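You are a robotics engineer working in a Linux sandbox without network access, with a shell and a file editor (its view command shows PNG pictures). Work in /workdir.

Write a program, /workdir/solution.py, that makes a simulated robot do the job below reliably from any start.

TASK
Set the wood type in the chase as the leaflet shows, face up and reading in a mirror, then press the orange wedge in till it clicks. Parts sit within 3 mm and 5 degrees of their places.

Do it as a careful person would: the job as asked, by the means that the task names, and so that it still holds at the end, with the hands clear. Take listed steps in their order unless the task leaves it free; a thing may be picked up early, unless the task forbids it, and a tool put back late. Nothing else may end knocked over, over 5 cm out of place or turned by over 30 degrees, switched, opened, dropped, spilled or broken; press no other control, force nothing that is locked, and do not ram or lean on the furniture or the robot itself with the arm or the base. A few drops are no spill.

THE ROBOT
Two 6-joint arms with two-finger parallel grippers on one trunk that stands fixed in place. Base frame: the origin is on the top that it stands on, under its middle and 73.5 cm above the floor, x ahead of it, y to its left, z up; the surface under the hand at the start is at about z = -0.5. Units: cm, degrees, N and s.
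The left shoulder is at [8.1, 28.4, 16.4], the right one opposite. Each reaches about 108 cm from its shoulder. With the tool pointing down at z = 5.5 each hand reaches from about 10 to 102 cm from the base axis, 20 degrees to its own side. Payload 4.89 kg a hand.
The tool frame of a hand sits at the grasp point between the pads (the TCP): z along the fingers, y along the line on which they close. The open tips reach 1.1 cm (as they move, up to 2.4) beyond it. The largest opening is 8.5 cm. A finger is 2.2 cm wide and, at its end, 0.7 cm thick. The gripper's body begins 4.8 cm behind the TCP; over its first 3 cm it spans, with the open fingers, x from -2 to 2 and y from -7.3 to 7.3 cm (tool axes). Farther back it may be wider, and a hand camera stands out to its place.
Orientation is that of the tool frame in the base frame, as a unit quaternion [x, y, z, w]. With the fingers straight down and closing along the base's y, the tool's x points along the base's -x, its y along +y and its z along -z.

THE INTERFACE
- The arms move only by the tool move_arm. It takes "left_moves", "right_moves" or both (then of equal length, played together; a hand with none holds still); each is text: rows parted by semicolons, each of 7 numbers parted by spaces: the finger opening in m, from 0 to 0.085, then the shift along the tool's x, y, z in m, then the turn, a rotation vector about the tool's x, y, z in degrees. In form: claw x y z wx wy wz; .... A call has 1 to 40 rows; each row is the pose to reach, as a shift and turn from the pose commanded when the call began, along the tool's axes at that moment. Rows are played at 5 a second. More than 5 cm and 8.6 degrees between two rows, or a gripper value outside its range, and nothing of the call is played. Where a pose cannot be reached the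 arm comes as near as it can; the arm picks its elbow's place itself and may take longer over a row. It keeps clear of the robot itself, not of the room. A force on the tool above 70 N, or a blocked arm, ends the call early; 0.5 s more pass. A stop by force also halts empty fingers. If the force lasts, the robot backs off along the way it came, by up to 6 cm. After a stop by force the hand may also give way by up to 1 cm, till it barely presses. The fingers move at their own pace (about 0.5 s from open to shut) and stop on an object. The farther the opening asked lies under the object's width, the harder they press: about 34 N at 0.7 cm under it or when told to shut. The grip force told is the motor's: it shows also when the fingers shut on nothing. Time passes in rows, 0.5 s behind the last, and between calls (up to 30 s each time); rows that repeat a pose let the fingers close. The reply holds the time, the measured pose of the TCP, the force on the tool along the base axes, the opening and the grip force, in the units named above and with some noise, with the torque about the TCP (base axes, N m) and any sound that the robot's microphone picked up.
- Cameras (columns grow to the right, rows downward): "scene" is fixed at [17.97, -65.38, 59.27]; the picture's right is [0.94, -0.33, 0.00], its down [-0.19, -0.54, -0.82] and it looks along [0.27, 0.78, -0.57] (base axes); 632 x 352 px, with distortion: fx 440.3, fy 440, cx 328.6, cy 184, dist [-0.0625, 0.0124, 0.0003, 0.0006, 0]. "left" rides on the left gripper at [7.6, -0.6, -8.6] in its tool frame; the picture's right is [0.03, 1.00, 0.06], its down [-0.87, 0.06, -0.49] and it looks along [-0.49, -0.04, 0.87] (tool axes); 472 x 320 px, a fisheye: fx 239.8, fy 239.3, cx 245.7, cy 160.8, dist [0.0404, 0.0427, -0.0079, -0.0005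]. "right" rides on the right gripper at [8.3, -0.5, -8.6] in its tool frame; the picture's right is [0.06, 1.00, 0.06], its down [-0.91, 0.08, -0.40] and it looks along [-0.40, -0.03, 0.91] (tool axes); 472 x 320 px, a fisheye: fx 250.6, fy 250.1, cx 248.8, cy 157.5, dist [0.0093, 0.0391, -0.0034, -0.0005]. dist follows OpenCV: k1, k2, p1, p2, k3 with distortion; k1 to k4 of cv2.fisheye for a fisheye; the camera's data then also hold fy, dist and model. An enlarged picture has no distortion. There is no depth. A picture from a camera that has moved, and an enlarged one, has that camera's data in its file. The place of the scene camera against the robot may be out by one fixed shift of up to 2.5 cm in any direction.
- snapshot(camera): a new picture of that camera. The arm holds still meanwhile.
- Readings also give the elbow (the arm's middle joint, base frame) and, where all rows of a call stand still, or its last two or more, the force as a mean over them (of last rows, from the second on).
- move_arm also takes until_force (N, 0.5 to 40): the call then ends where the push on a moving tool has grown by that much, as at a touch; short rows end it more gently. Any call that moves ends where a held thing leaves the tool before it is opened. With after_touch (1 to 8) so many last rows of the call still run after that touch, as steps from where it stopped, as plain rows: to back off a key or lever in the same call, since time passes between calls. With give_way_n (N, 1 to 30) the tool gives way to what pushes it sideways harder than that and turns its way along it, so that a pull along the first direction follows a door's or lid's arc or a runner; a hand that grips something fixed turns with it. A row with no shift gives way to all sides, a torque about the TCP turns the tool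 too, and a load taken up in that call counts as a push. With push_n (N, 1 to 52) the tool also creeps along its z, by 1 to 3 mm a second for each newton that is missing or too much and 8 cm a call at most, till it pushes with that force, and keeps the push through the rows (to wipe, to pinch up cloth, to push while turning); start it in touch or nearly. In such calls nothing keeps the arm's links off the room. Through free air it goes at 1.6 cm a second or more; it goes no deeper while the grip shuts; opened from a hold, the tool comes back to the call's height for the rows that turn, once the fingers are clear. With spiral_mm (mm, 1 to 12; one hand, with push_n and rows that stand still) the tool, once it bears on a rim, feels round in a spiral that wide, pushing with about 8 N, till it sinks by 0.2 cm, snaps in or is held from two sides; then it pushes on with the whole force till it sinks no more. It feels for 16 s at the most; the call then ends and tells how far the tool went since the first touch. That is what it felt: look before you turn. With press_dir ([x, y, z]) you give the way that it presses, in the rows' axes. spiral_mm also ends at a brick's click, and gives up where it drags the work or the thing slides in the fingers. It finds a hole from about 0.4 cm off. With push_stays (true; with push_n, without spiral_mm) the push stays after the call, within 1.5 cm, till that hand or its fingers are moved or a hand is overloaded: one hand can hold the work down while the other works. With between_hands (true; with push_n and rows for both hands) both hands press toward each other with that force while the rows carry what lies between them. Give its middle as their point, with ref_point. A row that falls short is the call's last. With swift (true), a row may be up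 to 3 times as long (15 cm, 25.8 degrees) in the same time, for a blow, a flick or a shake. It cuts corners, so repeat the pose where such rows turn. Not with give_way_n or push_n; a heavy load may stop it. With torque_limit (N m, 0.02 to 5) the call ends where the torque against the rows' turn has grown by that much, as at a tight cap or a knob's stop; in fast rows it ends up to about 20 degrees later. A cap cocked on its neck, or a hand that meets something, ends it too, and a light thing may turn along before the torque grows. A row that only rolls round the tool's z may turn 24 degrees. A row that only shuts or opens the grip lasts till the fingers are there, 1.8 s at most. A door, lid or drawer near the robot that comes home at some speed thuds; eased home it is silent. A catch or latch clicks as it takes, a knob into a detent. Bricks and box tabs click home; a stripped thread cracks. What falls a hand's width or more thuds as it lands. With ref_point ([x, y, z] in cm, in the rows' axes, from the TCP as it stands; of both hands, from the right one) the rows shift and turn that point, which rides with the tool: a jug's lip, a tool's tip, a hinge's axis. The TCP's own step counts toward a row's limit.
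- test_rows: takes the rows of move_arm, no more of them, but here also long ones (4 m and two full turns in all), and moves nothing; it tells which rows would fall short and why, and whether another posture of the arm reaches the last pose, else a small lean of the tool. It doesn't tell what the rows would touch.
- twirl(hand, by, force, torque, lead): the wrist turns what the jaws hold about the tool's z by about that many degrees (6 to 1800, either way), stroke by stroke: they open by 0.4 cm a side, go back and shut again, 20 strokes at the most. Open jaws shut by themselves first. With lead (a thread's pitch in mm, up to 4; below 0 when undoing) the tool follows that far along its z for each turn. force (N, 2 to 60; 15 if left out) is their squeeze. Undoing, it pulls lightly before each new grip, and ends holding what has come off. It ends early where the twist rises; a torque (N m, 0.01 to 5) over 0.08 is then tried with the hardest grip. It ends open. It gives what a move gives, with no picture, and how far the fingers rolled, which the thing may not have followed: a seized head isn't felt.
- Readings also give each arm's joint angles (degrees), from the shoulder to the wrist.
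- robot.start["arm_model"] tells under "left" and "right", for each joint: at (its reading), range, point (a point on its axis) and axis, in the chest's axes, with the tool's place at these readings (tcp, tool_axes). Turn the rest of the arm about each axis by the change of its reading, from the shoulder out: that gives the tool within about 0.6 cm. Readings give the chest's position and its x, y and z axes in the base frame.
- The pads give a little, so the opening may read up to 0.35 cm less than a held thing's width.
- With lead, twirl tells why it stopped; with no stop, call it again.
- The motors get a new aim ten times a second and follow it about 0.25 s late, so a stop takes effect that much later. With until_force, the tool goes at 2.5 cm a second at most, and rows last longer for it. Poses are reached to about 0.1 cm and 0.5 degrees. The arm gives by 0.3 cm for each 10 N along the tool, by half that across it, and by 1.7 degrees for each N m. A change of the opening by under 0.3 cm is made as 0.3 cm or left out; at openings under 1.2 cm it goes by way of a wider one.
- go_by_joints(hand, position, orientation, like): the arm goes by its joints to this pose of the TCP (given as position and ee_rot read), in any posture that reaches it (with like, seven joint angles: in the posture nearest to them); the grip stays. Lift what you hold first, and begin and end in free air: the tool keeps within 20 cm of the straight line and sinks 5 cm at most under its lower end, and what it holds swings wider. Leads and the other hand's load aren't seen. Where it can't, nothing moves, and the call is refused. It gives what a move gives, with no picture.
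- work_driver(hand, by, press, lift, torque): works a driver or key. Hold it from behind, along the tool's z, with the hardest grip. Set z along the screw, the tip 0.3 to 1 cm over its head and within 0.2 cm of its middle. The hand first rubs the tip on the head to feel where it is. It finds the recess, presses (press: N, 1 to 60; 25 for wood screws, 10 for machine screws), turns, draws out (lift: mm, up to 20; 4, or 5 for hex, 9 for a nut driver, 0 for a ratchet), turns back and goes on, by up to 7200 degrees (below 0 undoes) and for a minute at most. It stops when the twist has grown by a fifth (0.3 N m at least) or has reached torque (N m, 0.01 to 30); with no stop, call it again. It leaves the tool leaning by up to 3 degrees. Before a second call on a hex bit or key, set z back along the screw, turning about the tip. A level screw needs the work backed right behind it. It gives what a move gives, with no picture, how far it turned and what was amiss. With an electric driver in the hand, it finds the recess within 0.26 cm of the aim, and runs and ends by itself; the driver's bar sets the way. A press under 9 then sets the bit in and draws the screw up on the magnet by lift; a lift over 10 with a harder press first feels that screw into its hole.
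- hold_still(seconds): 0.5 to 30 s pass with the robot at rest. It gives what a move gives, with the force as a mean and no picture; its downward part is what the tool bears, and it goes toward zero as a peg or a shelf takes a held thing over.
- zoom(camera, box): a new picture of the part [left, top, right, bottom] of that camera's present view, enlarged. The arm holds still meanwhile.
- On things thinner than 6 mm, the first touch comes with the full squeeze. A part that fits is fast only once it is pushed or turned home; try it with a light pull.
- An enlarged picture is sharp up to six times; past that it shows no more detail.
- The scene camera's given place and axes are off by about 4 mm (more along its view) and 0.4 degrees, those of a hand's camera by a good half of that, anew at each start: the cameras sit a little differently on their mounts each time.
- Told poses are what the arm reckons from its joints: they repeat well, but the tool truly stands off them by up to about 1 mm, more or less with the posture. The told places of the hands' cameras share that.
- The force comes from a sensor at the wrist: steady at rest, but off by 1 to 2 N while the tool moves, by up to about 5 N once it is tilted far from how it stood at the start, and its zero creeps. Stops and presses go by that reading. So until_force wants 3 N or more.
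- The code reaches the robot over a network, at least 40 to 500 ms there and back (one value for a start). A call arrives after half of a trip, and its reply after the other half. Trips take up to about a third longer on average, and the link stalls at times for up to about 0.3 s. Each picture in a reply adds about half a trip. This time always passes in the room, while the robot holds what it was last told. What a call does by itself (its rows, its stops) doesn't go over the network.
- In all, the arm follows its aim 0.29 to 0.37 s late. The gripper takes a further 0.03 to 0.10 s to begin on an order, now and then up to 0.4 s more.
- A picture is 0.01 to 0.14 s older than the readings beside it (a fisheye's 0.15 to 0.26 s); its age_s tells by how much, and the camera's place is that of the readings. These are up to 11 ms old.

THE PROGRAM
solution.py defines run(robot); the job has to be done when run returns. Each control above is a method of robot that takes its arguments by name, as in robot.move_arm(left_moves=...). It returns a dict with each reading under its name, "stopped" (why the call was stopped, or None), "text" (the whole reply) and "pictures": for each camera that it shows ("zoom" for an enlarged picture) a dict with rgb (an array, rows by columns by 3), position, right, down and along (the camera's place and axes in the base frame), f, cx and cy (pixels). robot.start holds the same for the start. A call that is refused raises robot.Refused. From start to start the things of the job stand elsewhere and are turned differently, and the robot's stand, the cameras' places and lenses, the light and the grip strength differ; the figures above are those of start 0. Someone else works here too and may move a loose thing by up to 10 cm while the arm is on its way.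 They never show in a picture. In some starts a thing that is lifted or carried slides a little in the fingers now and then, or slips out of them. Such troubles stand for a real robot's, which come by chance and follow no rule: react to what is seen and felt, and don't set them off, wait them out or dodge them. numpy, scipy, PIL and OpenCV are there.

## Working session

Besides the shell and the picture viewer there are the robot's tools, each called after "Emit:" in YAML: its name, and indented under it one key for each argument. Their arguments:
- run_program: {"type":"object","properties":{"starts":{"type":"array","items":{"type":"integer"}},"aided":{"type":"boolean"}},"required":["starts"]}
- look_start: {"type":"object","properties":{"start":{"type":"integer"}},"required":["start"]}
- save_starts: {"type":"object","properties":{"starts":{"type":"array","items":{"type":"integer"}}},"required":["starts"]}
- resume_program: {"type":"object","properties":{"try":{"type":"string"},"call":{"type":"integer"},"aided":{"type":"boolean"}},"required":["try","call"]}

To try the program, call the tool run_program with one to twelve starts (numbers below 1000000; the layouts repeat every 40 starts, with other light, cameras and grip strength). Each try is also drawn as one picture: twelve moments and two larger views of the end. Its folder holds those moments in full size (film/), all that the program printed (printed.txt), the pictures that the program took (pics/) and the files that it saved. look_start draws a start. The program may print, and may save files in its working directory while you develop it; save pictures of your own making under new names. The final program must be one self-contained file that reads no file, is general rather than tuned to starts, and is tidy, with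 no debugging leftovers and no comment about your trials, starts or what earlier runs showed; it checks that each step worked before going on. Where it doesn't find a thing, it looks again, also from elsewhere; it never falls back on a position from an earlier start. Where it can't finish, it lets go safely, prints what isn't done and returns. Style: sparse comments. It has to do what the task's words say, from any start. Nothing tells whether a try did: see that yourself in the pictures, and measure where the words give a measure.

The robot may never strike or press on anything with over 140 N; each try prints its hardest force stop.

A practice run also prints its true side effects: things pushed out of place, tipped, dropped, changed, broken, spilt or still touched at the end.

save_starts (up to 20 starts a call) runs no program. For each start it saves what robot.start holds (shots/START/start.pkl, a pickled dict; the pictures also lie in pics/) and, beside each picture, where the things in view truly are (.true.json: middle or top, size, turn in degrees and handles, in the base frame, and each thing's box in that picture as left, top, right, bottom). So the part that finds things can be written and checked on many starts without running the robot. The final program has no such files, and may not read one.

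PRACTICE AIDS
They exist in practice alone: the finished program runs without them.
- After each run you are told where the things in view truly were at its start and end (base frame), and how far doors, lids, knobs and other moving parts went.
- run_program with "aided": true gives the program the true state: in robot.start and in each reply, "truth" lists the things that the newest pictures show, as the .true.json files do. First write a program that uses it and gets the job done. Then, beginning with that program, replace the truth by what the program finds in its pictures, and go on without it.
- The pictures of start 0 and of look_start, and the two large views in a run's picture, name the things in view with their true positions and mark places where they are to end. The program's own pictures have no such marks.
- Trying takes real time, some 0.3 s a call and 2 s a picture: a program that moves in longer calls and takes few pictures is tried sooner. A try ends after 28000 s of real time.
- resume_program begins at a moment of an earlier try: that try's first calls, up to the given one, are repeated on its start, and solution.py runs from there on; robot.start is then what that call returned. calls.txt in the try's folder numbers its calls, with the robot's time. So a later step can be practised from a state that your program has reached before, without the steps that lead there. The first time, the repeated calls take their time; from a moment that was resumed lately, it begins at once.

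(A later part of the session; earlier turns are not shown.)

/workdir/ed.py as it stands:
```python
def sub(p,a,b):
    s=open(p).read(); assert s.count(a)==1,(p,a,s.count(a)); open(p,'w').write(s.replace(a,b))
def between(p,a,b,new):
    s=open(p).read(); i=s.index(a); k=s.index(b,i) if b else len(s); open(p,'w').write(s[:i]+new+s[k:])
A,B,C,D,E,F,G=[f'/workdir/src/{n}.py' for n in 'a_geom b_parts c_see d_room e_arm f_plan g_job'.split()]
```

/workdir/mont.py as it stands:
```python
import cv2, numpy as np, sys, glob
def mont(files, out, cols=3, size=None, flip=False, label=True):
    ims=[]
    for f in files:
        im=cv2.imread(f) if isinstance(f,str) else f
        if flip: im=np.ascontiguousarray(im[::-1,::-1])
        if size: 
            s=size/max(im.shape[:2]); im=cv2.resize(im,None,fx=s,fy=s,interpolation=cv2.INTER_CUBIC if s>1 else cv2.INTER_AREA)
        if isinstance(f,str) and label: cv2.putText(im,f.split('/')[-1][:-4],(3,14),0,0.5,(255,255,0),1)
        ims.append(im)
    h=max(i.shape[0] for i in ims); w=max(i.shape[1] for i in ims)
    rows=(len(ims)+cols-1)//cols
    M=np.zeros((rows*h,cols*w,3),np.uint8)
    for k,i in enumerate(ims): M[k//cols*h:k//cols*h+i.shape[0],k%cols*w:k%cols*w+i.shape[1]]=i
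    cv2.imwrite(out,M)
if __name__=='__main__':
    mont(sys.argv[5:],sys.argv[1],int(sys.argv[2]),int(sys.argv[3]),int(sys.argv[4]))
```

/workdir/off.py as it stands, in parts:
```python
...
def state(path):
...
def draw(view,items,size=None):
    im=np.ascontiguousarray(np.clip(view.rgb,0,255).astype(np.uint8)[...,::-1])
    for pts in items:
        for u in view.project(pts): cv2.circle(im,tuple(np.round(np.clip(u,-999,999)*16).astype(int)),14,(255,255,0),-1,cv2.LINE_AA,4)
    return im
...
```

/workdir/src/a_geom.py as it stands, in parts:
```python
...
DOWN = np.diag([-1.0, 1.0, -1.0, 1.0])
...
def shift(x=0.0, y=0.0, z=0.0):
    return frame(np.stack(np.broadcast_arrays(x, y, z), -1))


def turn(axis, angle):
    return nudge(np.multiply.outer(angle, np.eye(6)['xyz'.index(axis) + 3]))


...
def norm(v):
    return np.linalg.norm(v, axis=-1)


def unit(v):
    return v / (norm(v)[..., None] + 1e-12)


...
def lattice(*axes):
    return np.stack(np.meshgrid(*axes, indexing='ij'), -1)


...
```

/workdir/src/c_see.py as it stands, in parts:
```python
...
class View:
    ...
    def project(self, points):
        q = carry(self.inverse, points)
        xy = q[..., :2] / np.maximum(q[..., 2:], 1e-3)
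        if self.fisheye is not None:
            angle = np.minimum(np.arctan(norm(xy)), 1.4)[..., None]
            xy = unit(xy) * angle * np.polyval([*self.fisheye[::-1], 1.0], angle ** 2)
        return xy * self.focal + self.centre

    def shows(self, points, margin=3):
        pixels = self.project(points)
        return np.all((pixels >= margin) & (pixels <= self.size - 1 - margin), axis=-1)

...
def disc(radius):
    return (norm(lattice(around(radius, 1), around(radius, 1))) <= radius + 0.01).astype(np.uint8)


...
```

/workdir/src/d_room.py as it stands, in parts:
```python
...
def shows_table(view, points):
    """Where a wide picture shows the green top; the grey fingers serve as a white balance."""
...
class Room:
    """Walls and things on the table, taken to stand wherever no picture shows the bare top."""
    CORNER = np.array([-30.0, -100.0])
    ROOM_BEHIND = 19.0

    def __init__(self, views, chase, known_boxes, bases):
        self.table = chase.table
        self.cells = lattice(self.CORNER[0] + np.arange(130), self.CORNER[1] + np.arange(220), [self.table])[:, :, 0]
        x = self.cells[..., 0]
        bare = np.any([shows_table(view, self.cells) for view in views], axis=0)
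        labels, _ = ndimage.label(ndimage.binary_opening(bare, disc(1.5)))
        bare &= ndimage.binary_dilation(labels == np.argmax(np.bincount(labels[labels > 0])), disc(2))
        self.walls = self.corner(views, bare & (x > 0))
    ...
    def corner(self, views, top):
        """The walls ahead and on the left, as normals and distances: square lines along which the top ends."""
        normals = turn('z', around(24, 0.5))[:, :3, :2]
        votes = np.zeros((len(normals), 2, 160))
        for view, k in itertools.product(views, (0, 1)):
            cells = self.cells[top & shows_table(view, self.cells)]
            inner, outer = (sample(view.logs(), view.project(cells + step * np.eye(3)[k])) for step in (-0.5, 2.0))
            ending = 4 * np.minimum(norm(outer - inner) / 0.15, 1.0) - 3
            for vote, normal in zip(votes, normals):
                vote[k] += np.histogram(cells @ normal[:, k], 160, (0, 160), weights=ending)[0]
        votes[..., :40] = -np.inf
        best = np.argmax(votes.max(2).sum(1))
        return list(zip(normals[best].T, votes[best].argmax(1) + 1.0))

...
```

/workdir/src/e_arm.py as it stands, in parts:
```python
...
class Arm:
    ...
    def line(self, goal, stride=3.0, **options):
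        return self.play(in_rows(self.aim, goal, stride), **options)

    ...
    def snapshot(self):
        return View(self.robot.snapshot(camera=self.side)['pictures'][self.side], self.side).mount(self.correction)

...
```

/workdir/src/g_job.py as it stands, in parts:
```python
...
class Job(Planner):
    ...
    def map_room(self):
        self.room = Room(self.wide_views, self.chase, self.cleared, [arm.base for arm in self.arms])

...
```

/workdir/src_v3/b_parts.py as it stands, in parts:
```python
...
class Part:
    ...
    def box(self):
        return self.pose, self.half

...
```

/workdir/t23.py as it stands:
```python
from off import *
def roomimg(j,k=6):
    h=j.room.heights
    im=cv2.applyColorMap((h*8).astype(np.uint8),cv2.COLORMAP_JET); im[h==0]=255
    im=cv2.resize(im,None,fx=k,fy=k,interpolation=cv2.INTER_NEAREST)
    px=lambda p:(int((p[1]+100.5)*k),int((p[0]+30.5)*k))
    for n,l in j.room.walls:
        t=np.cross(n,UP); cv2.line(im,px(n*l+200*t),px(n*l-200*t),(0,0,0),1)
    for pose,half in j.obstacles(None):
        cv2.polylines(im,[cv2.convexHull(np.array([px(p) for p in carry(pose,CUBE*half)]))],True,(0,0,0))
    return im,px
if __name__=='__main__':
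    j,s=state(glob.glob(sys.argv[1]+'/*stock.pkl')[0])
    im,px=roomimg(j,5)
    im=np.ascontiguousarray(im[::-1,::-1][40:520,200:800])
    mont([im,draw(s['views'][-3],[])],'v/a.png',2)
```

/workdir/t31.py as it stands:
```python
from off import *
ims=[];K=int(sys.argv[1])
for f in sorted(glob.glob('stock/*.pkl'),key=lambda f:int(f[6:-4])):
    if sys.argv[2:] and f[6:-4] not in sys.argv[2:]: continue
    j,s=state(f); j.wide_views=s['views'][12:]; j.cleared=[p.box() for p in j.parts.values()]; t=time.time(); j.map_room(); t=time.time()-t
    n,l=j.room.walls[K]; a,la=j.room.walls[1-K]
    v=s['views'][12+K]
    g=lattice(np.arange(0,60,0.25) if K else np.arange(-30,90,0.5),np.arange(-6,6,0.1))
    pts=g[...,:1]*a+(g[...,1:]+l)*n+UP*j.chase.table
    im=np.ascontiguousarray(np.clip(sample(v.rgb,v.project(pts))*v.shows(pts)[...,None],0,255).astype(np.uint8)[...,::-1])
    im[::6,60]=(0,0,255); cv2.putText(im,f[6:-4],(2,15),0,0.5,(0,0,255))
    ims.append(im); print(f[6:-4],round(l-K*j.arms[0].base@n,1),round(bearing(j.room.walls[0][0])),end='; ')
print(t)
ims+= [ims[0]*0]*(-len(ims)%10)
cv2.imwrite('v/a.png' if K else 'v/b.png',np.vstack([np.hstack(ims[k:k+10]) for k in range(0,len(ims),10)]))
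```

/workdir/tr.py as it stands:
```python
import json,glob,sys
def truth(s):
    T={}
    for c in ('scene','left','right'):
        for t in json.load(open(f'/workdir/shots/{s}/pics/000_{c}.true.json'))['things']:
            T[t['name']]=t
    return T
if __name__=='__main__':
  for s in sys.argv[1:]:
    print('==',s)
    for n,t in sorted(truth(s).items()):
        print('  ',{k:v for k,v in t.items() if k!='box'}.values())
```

View /workdir/v/a.png

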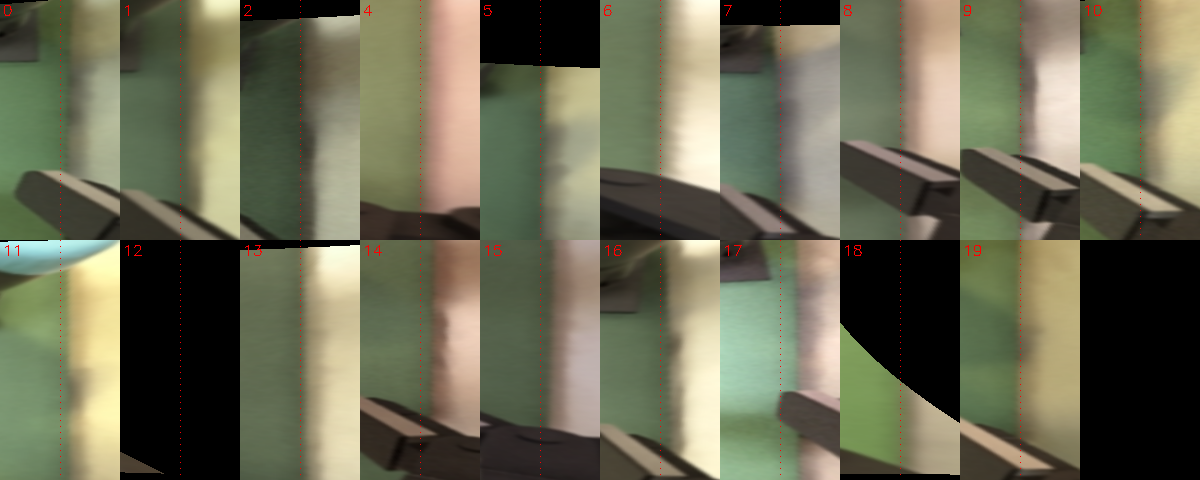

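View /workdir/v/b.png

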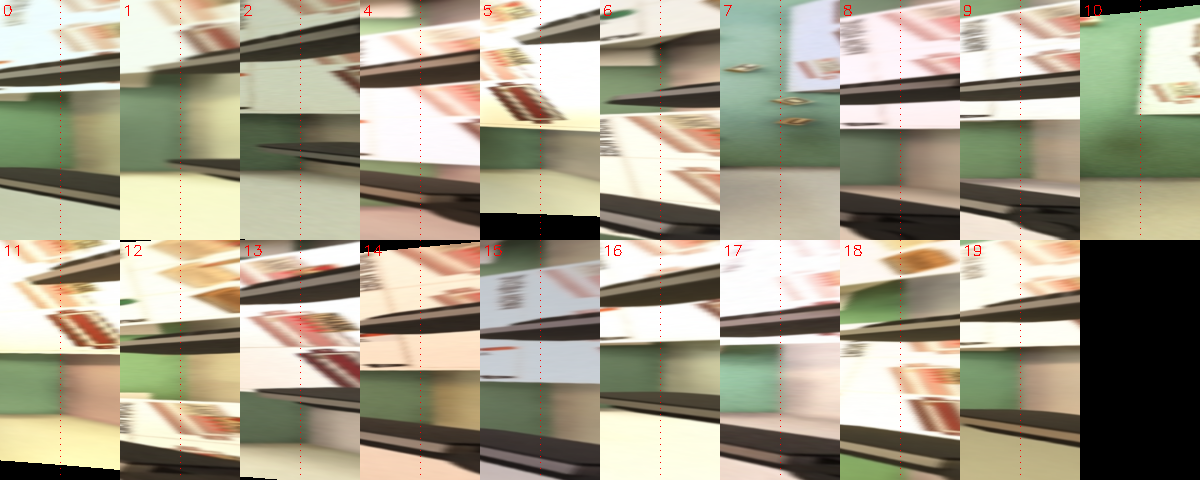

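```bash
cd /workdir && python3 - <<'E'
from ed import *
sub(D,"        votes[..., :40] = -np.inf\n","        votes[:, np.arange(160) < self.NEAREST_WALLS] = -np.inf\n")
sub(D,"    ROOM_BEHIND = 19.0\n","    NEAREST_WALLS = np.array([[58], [40]])\n    ROOM_BEHIND = 19.0\n")
sub(D,"votes[best].argmax(1) + 1.0","votes[best].argmax(1) + 1.3")
E
python3 t31.py 0; cat > t32.py <<'E'
from t23 import *
ims=[]
for n in sys.argv[1:]:
    j,s=state(f'stock/{n}.pkl'); j.wide_views=s['views'][12:]; j.cleared=[p.box() for p in j.parts.values()]; j.map_room()
    im,px=roomimg(j,3)
    ims+=[np.ascontiguousarray(im[::-1,::-1][30:350,:472]),draw(s['views'][-4],[]),draw(s['views'][-3],[])]
mont(ims,'v/a.png',3)
E
python3 t32.py 12 19 15
```

```text
0 73.3 0; 1 69.3 2; 2 73.3 8; 4 73.3 -4; 5 65.3 14; 6 66.3 -14; 7 71.3 4; 8 74.3 -8; 9 74.3 -8; 10 70.3 -2; 11 68.3 13; 12 67.3 -14; 13 74.3 6; 14 72.3 -7; 15 70.3 -10; 16 74.3 3; 17 74.3 -6; 18 70.3 -8; 19 72.3 -2; 0.4028935432434082
```

View /workdir/v/a.png

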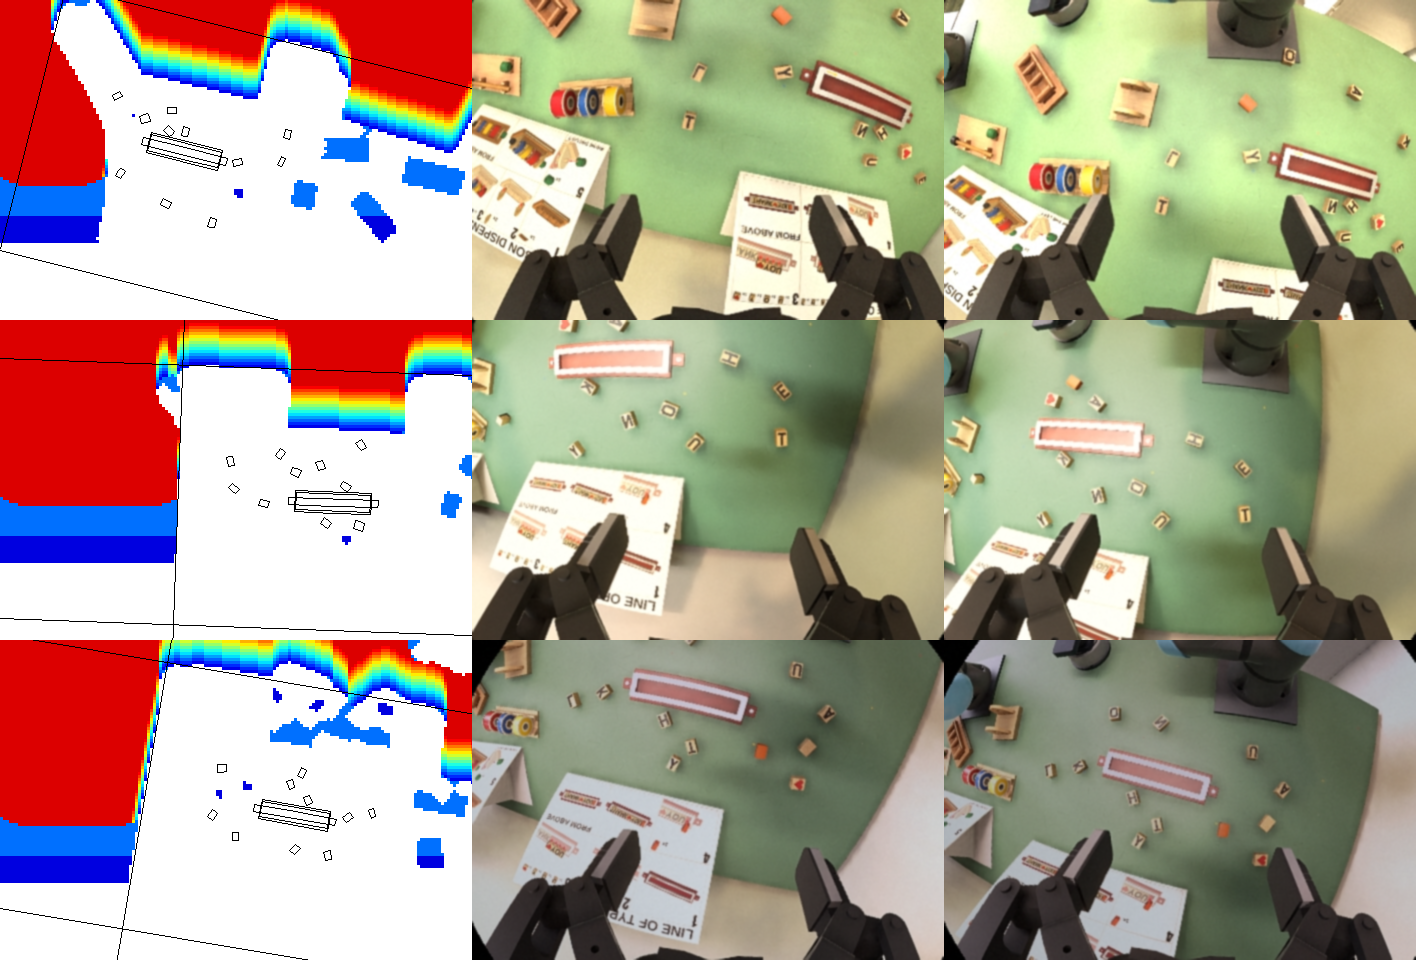

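```bash
cd /workdir && cat > t33.py <<'E'
from off import *
TH=float(sys.argv[1])
def table_mask(view, table):
    logs = view.logs()
    brightest = view.rgb.max(-1)
    fingers = (brightest > 15) & (brightest < 70) & (np.arange(len(logs))[:, None] >= 0.75 * len(logs))
    tone = logs - (np.median(logs[fingers], 0) if fingers.sum() > 200 else 0.0)
    green = (tone @ [-0.75, 1.0, -0.25] > 0.085) & (tone @ [0.0, 1.0, -1.0] > -0.1) & (view.rgb[..., 0] < 232)
    slope = norm(np.concatenate(np.gradient(logs, axis=(0, 1)), -1))
    labels, _ = ndimage.label(ndimage.binary_erosion(green & (slope < TH), disc(2)))
    near = lattice(np.arange(15, 40), np.arange(-40, 52), [table]).reshape(-1, 3)
    seeds = labels[tuple(view.project(near[view.shows(near)]).astype(int).T[::-1])]
    keep = np.isin(labels, seeds[seeds > 0])
    return green, green & ndimage.binary_dilation(keep, disc(5)), slope
ims=[]
for n in sys.argv[2:]:
    j,s=state(f'stock/{n}.pkl')
    for v in s['views'][12:16]:
        g,m,sl=table_mask(v,j.chase.table)
        im=draw(v,[]); im[m]=(0,255,0); im[g&~m]=(255,0,255); ims.append(cv2.resize(im,None,fx=.66,fy=.66,interpolation=cv2.INTER_AREA))
    print(n,np.percentile(sl[m],[50,80]).round(4)*100,end='')
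mont(ims,'v/a.png',4)
E
python3 t33.py 0.022 15 19 11 17 2 7
```

```text
15 [0.94 1.76]19 [0.94 1.78]11 [0.82 1.81]17 [0.75 1.57]2 [0.87 1.72]7 [0.92 1.87]
```

View /workdir/v/a.png

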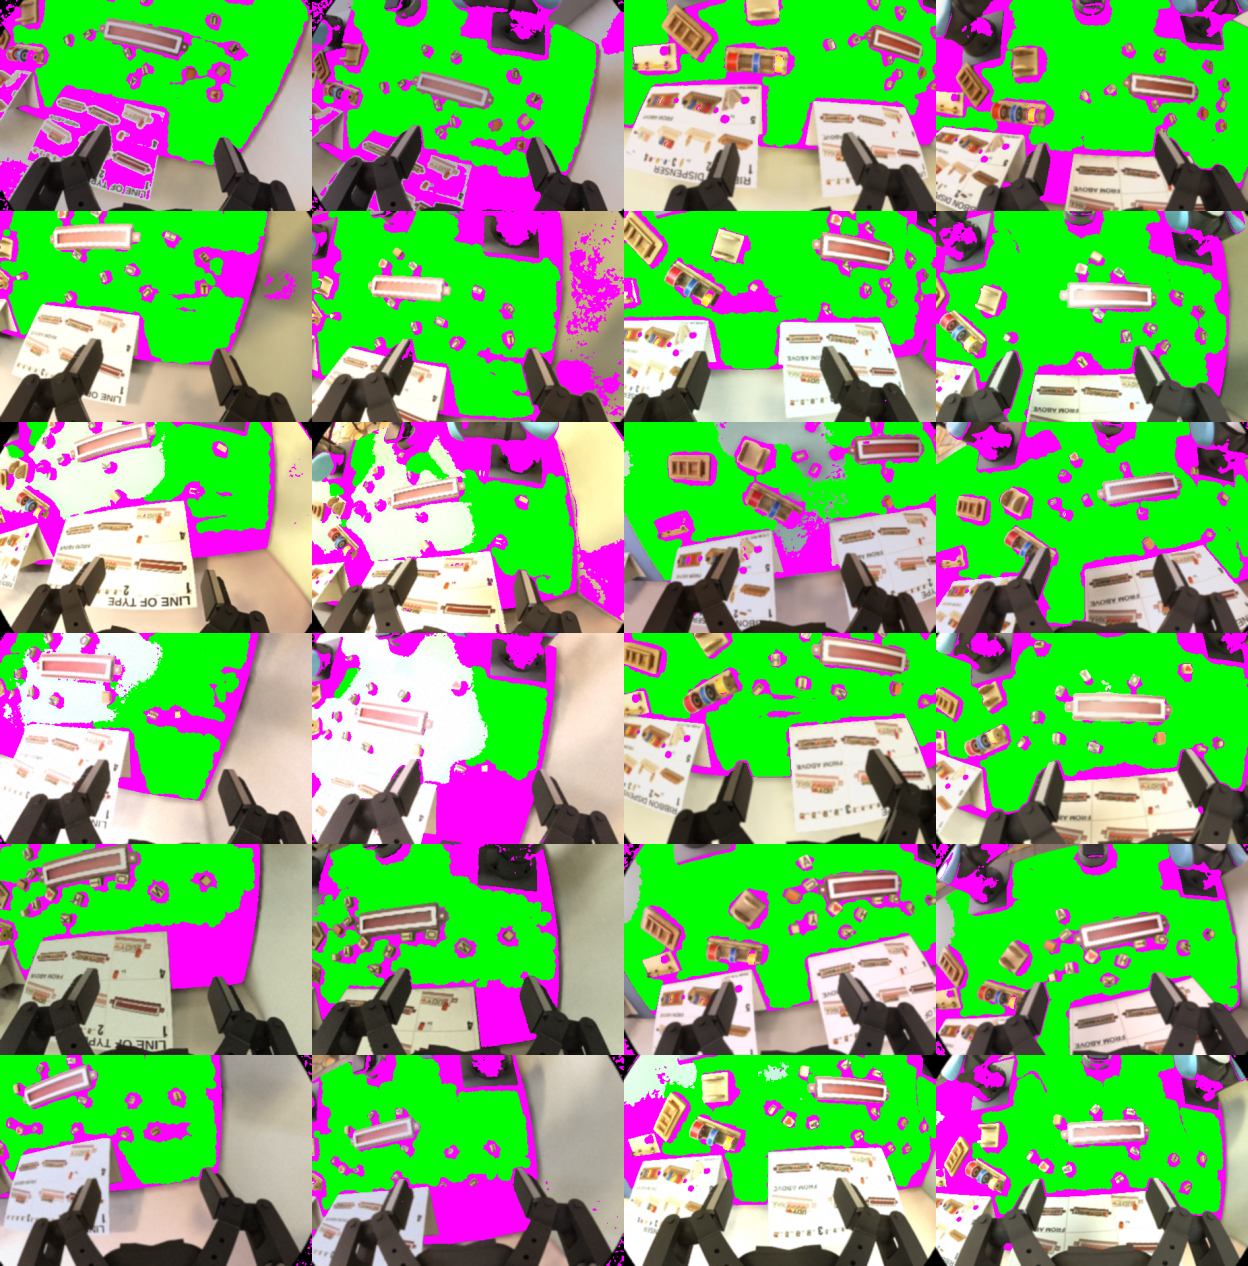

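```bash
cd /workdir && sed -i 's/disc(2)))/disc(1.5)))/; s/keep, disc(5)/keep, disc(4)/' t33.py && python3 t33.py 0.05 15 19 11 17 2 7
```

```text
15 [1.09 2.54]19 [1.12 2.68]11 [1.01 2.64]17 [0.85 2.12]2 [0.99 2.44]7 [1.03 2.77]
```

View /workdir/v/a.png

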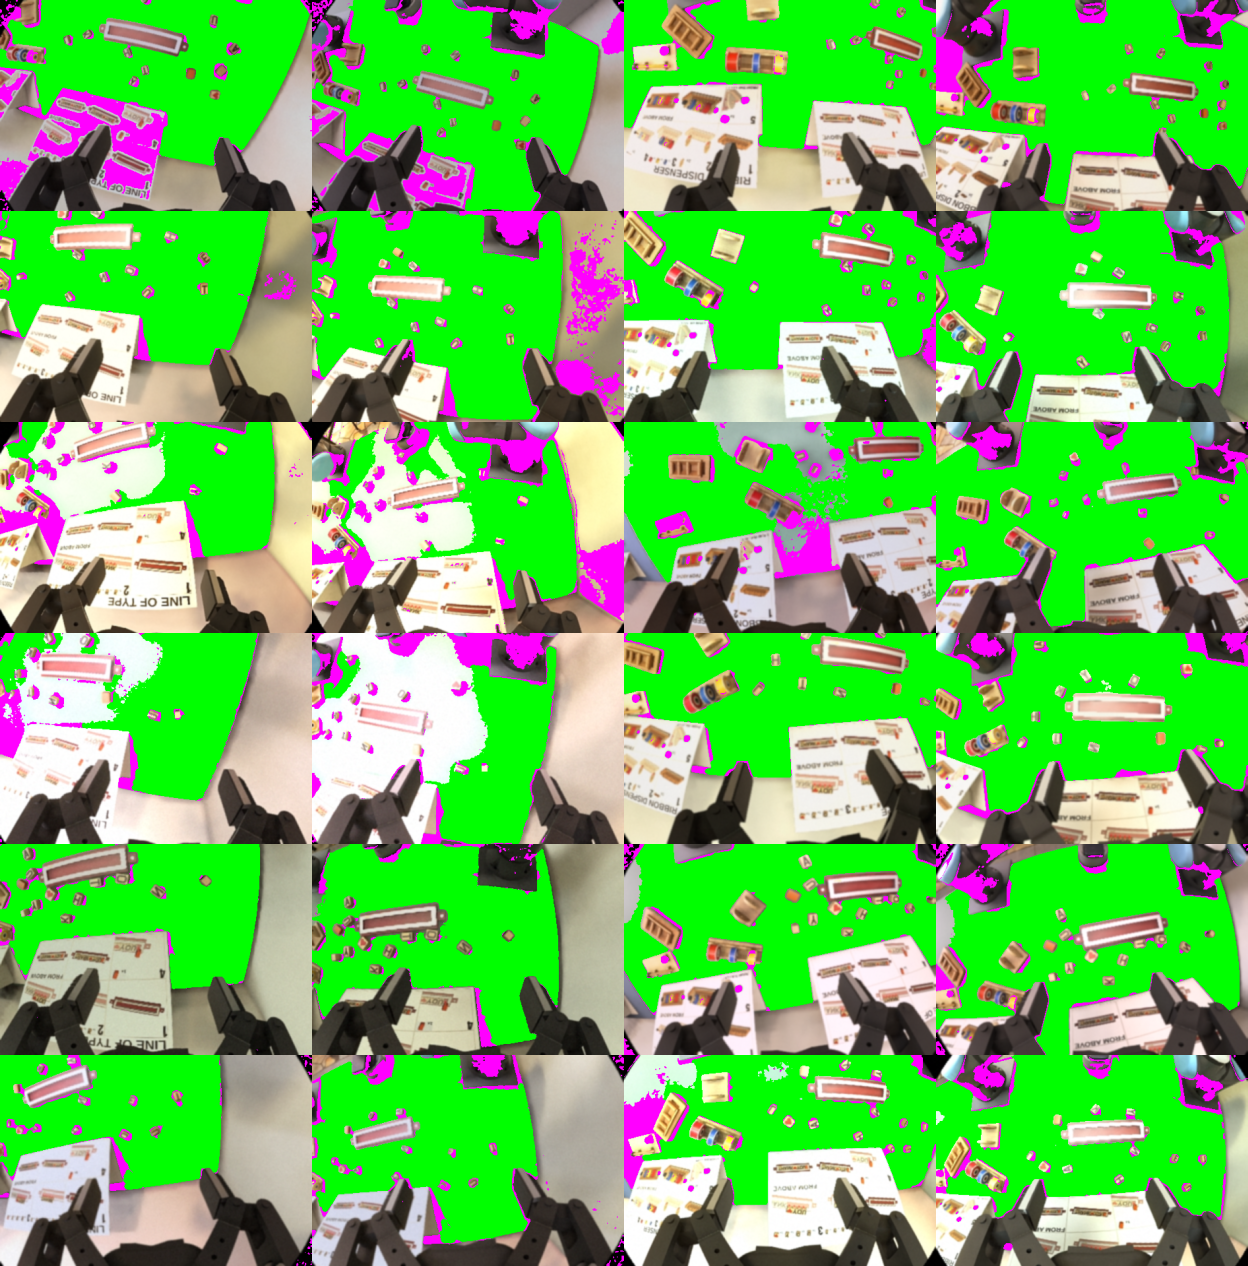

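```bash
cd /workdir && python3 - <<'E'
from ed import *
between(D,'def shows_table','class Room','''def shows_table(view, cells):
    """Where a wide picture shows the top: green, and not parted by an edge from the stretch before the robot."""
    logs = view.logs()
    brightest = view.rgb.max(-1)
    grey_fingers = (brightest > 15) & (brightest < 70) & (np.arange(len(logs))[:, None] >= 0.75 * len(logs))
    tone = logs - (np.median(logs[grey_fingers], 0) if grey_fingers.sum() > 200 else 0.0)
    green = (tone @ [-0.75, 1.0, -0.25] > 0.085) & (tone @ [0.0, 1.0, -1.0] > -0.1) & (view.rgb[..., 0] < 232)
    even = norm(np.concatenate(np.gradient(logs, axis=(0, 1)), -1)) < 0.05
    labels, _ = ndimage.label(ndimage.binary_erosion(green & even, disc(1.5)))
    shown = view.shows(cells) & (unit(view.eye - cells)[..., 2] > 0.4)
    column, row = np.moveaxis(np.round(view.project(cells)).astype(int), -1, 0) * shown
    seeds = labels[row, column][shown & np.all(np.abs(cells[..., :2] - [27, 6]) < [12, 46], axis=-1)]
    top = green & ndimage.binary_dilation(np.isin(labels, seeds[seeds > 0]), disc(4))
    return top[row, column] & shown


''')
E
cat > x4.py <<'E'


def run(robot):
    job = Job(robot)
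    for arm in job.arms:
        arm.line(shift(z=max(0.0, 37 - arm.aim[2, 3])) @ arm.aim)
    arm = job.arms[1]
    for goal in (shift(20, 5, 50) @ turn('y', 100) @ DOWN, shift(20, -15, 50) @ turn('z', -35) @ turn('y', 100) @ DOWN):
        arm.line(shift(38, -10, 45) @ turn('y', 25) @ DOWN)
        arm.line(goal)
        arm.snapshot()
E
./build.sh src/f_plan.py src/g_job.py x4.py
```

```text
1717 solution.py
```

Emit:
run_program:
  starts: [18,11]
  aided: true

```text
start 18: the program ran to its end; ended at 15 s after 8 calls; force stops 0; side effects: none; picture: runs/023_start18/film.png
truly, at the start (base frame, cm): letter t type block middle [14.1, 27.8, 1.1], turned -165.0 degrees; letter h type block middle [42.9, 31.2, 1.1], turned -158.0 degrees; letter a type block middle [43.8, 49.1, 1.1], turned 9.0 degrees; letter n type block middle [18.9, 55.7, 1.1], turned 163.0 degrees; letter k type block middle [29.2, 21.1, 1.1], turned 138.0 degrees; heart type block middle [46.6, 62.8, 1.1], turned 115.0 degrees; letter y type block middle [42.6, 36.0, 1.1], turned -91.0 degrees; letter o type block middle [38.1, 23.1, 1.1], turned 132.0 degrees; letter u type block middle [44.6, 54.5, 1.1], turned -85.0 degrees; lock wedge middle [38.9, 65.1, 0.7], turned -62.0 degrees; yellow ribbon spool middle [39.6, -1.8, 3.6], turned -92.0 degrees; blue ribbon spool middle [39.4, -6.9, 3.5], turned 88.0 degrees; letter l type block middle [38.5, 10.4, 1.2], turned -60.0 degrees; dispenser cheek middle [23.9, 2.4, 3.6], turned 33.0 degrees; red ribbon spool middle [39.2, -12.5, 3.2], turned -87.0 degrees; spool rest middle [39.4, -7.3, 0.8], turned -92.0 degrees
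truly, at the end (base frame, cm): letter t type block middle [14.1, 27.8, 1.1], turned -165.0 degrees; letter h type block middle [42.9, 31.2, 1.1], turned -158.0 degrees; letter a type block middle [43.8, 49.1, 1.1], turned 9.0 degrees; letter n type block middle [18.9, 55.7, 1.1], turned 163.0 degrees; letter k type block middle [29.2, 21.1, 1.1], turned 138.0 degrees; heart type block middle [46.6, 62.8, 1.1], turned 115.0 degrees; letter y type block middle [42.6, 36.0, 1.1], turned -91.0 degrees; letter o type block middle [38.1, 23.1, 1.1], turned 132.0 degrees; letter u type block middle [44.6, 54.5, 1.1], turned -85.0 degrees; lock wedge middle [38.9, 65.1, 0.7], turned -62.0 degrees; letter e type block middle [43.5, 76.5, 1.1], turned -88.0 degrees

start 11: the program ran to its end; ended at 20 s after 8 calls; force stops 0; side effects: none; picture: runs/023_start11/film.png
truly, at the start (base frame, cm): letter t type block middle [14.9, 30.3, 0.6], turned 89.0 degrees; letter h type block middle [16.9, 5.4, 0.6], turned 107.0 degrees; letter a type block middle [27.6, -6.8, 0.6], turned 29.0 degrees; letter n type block middle [20.1, -14.3, 0.6], turned -115.0 degrees; letter k type block middle [30.7, 11.1, 0.6], turned -2.0 degrees; heart type block middle [14.5, -11.1, 0.6], turned 20.0 degrees; letter y type block middle [36.5, 37.9, 0.6], turned -5.0 degrees; letter o type block middle [8.4, -0.5, 0.6], turned 168.0 degrees; letter u type block middle [29.1, -17.0, 0.6], turned -158.0 degrees; lock wedge middle [40.4, 13.9, 0.3], turned 135.0 degrees; type leaflet middle [54.2, 16.8, 12.9], turned -77.0 degrees; yellow ribbon spool middle [47.1, -19.1, 2.7], turned 62.0 degrees; blue ribbon spool middle [44.4, -24.2, 3.1], turned 62.0 degrees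; letter e type block middle [22.6, 44.2, 0.5], turned 162.0 degrees; letter l type block middle [32.7, -12.8, 0.6], turned -110.0 degrees; spool rest middle [44.2, -24.5, 0.3], turned -118.0 degrees
truly, at the end (base frame, cm): letter t type block middle [14.9, 30.3, 0.6], turned 89.0 degrees; letter h type block middle [16.9, 5.4, 0.6], turned 107.0 degrees; letter a type block middle [27.6, -6.8, 0.6], turned 29.0 degrees; letter n type block middle [20.1, -14.3, 0.6], turned -115.0 degrees; letter k type block middle [30.7, 11.1, 0.6], turned -2.0 degrees; heart type block middle [14.5, -11.1, 0.6], turned 20.0 degrees; letter y type block middle [36.5, 37.9, 0.6], turned -5.0 degrees; letter o type block middle [8.4, -0.5, 0.6], turned 168.0 degrees; letter u type block middle [29.1, -17.0, 0.6], turned -158.0 degrees; lock wedge middle [40.4, 13.9, 0.3], turned 135.0 degrees; letter e type block middle [22.6, 44.2, 0.5], turned 162.0 degrees
```

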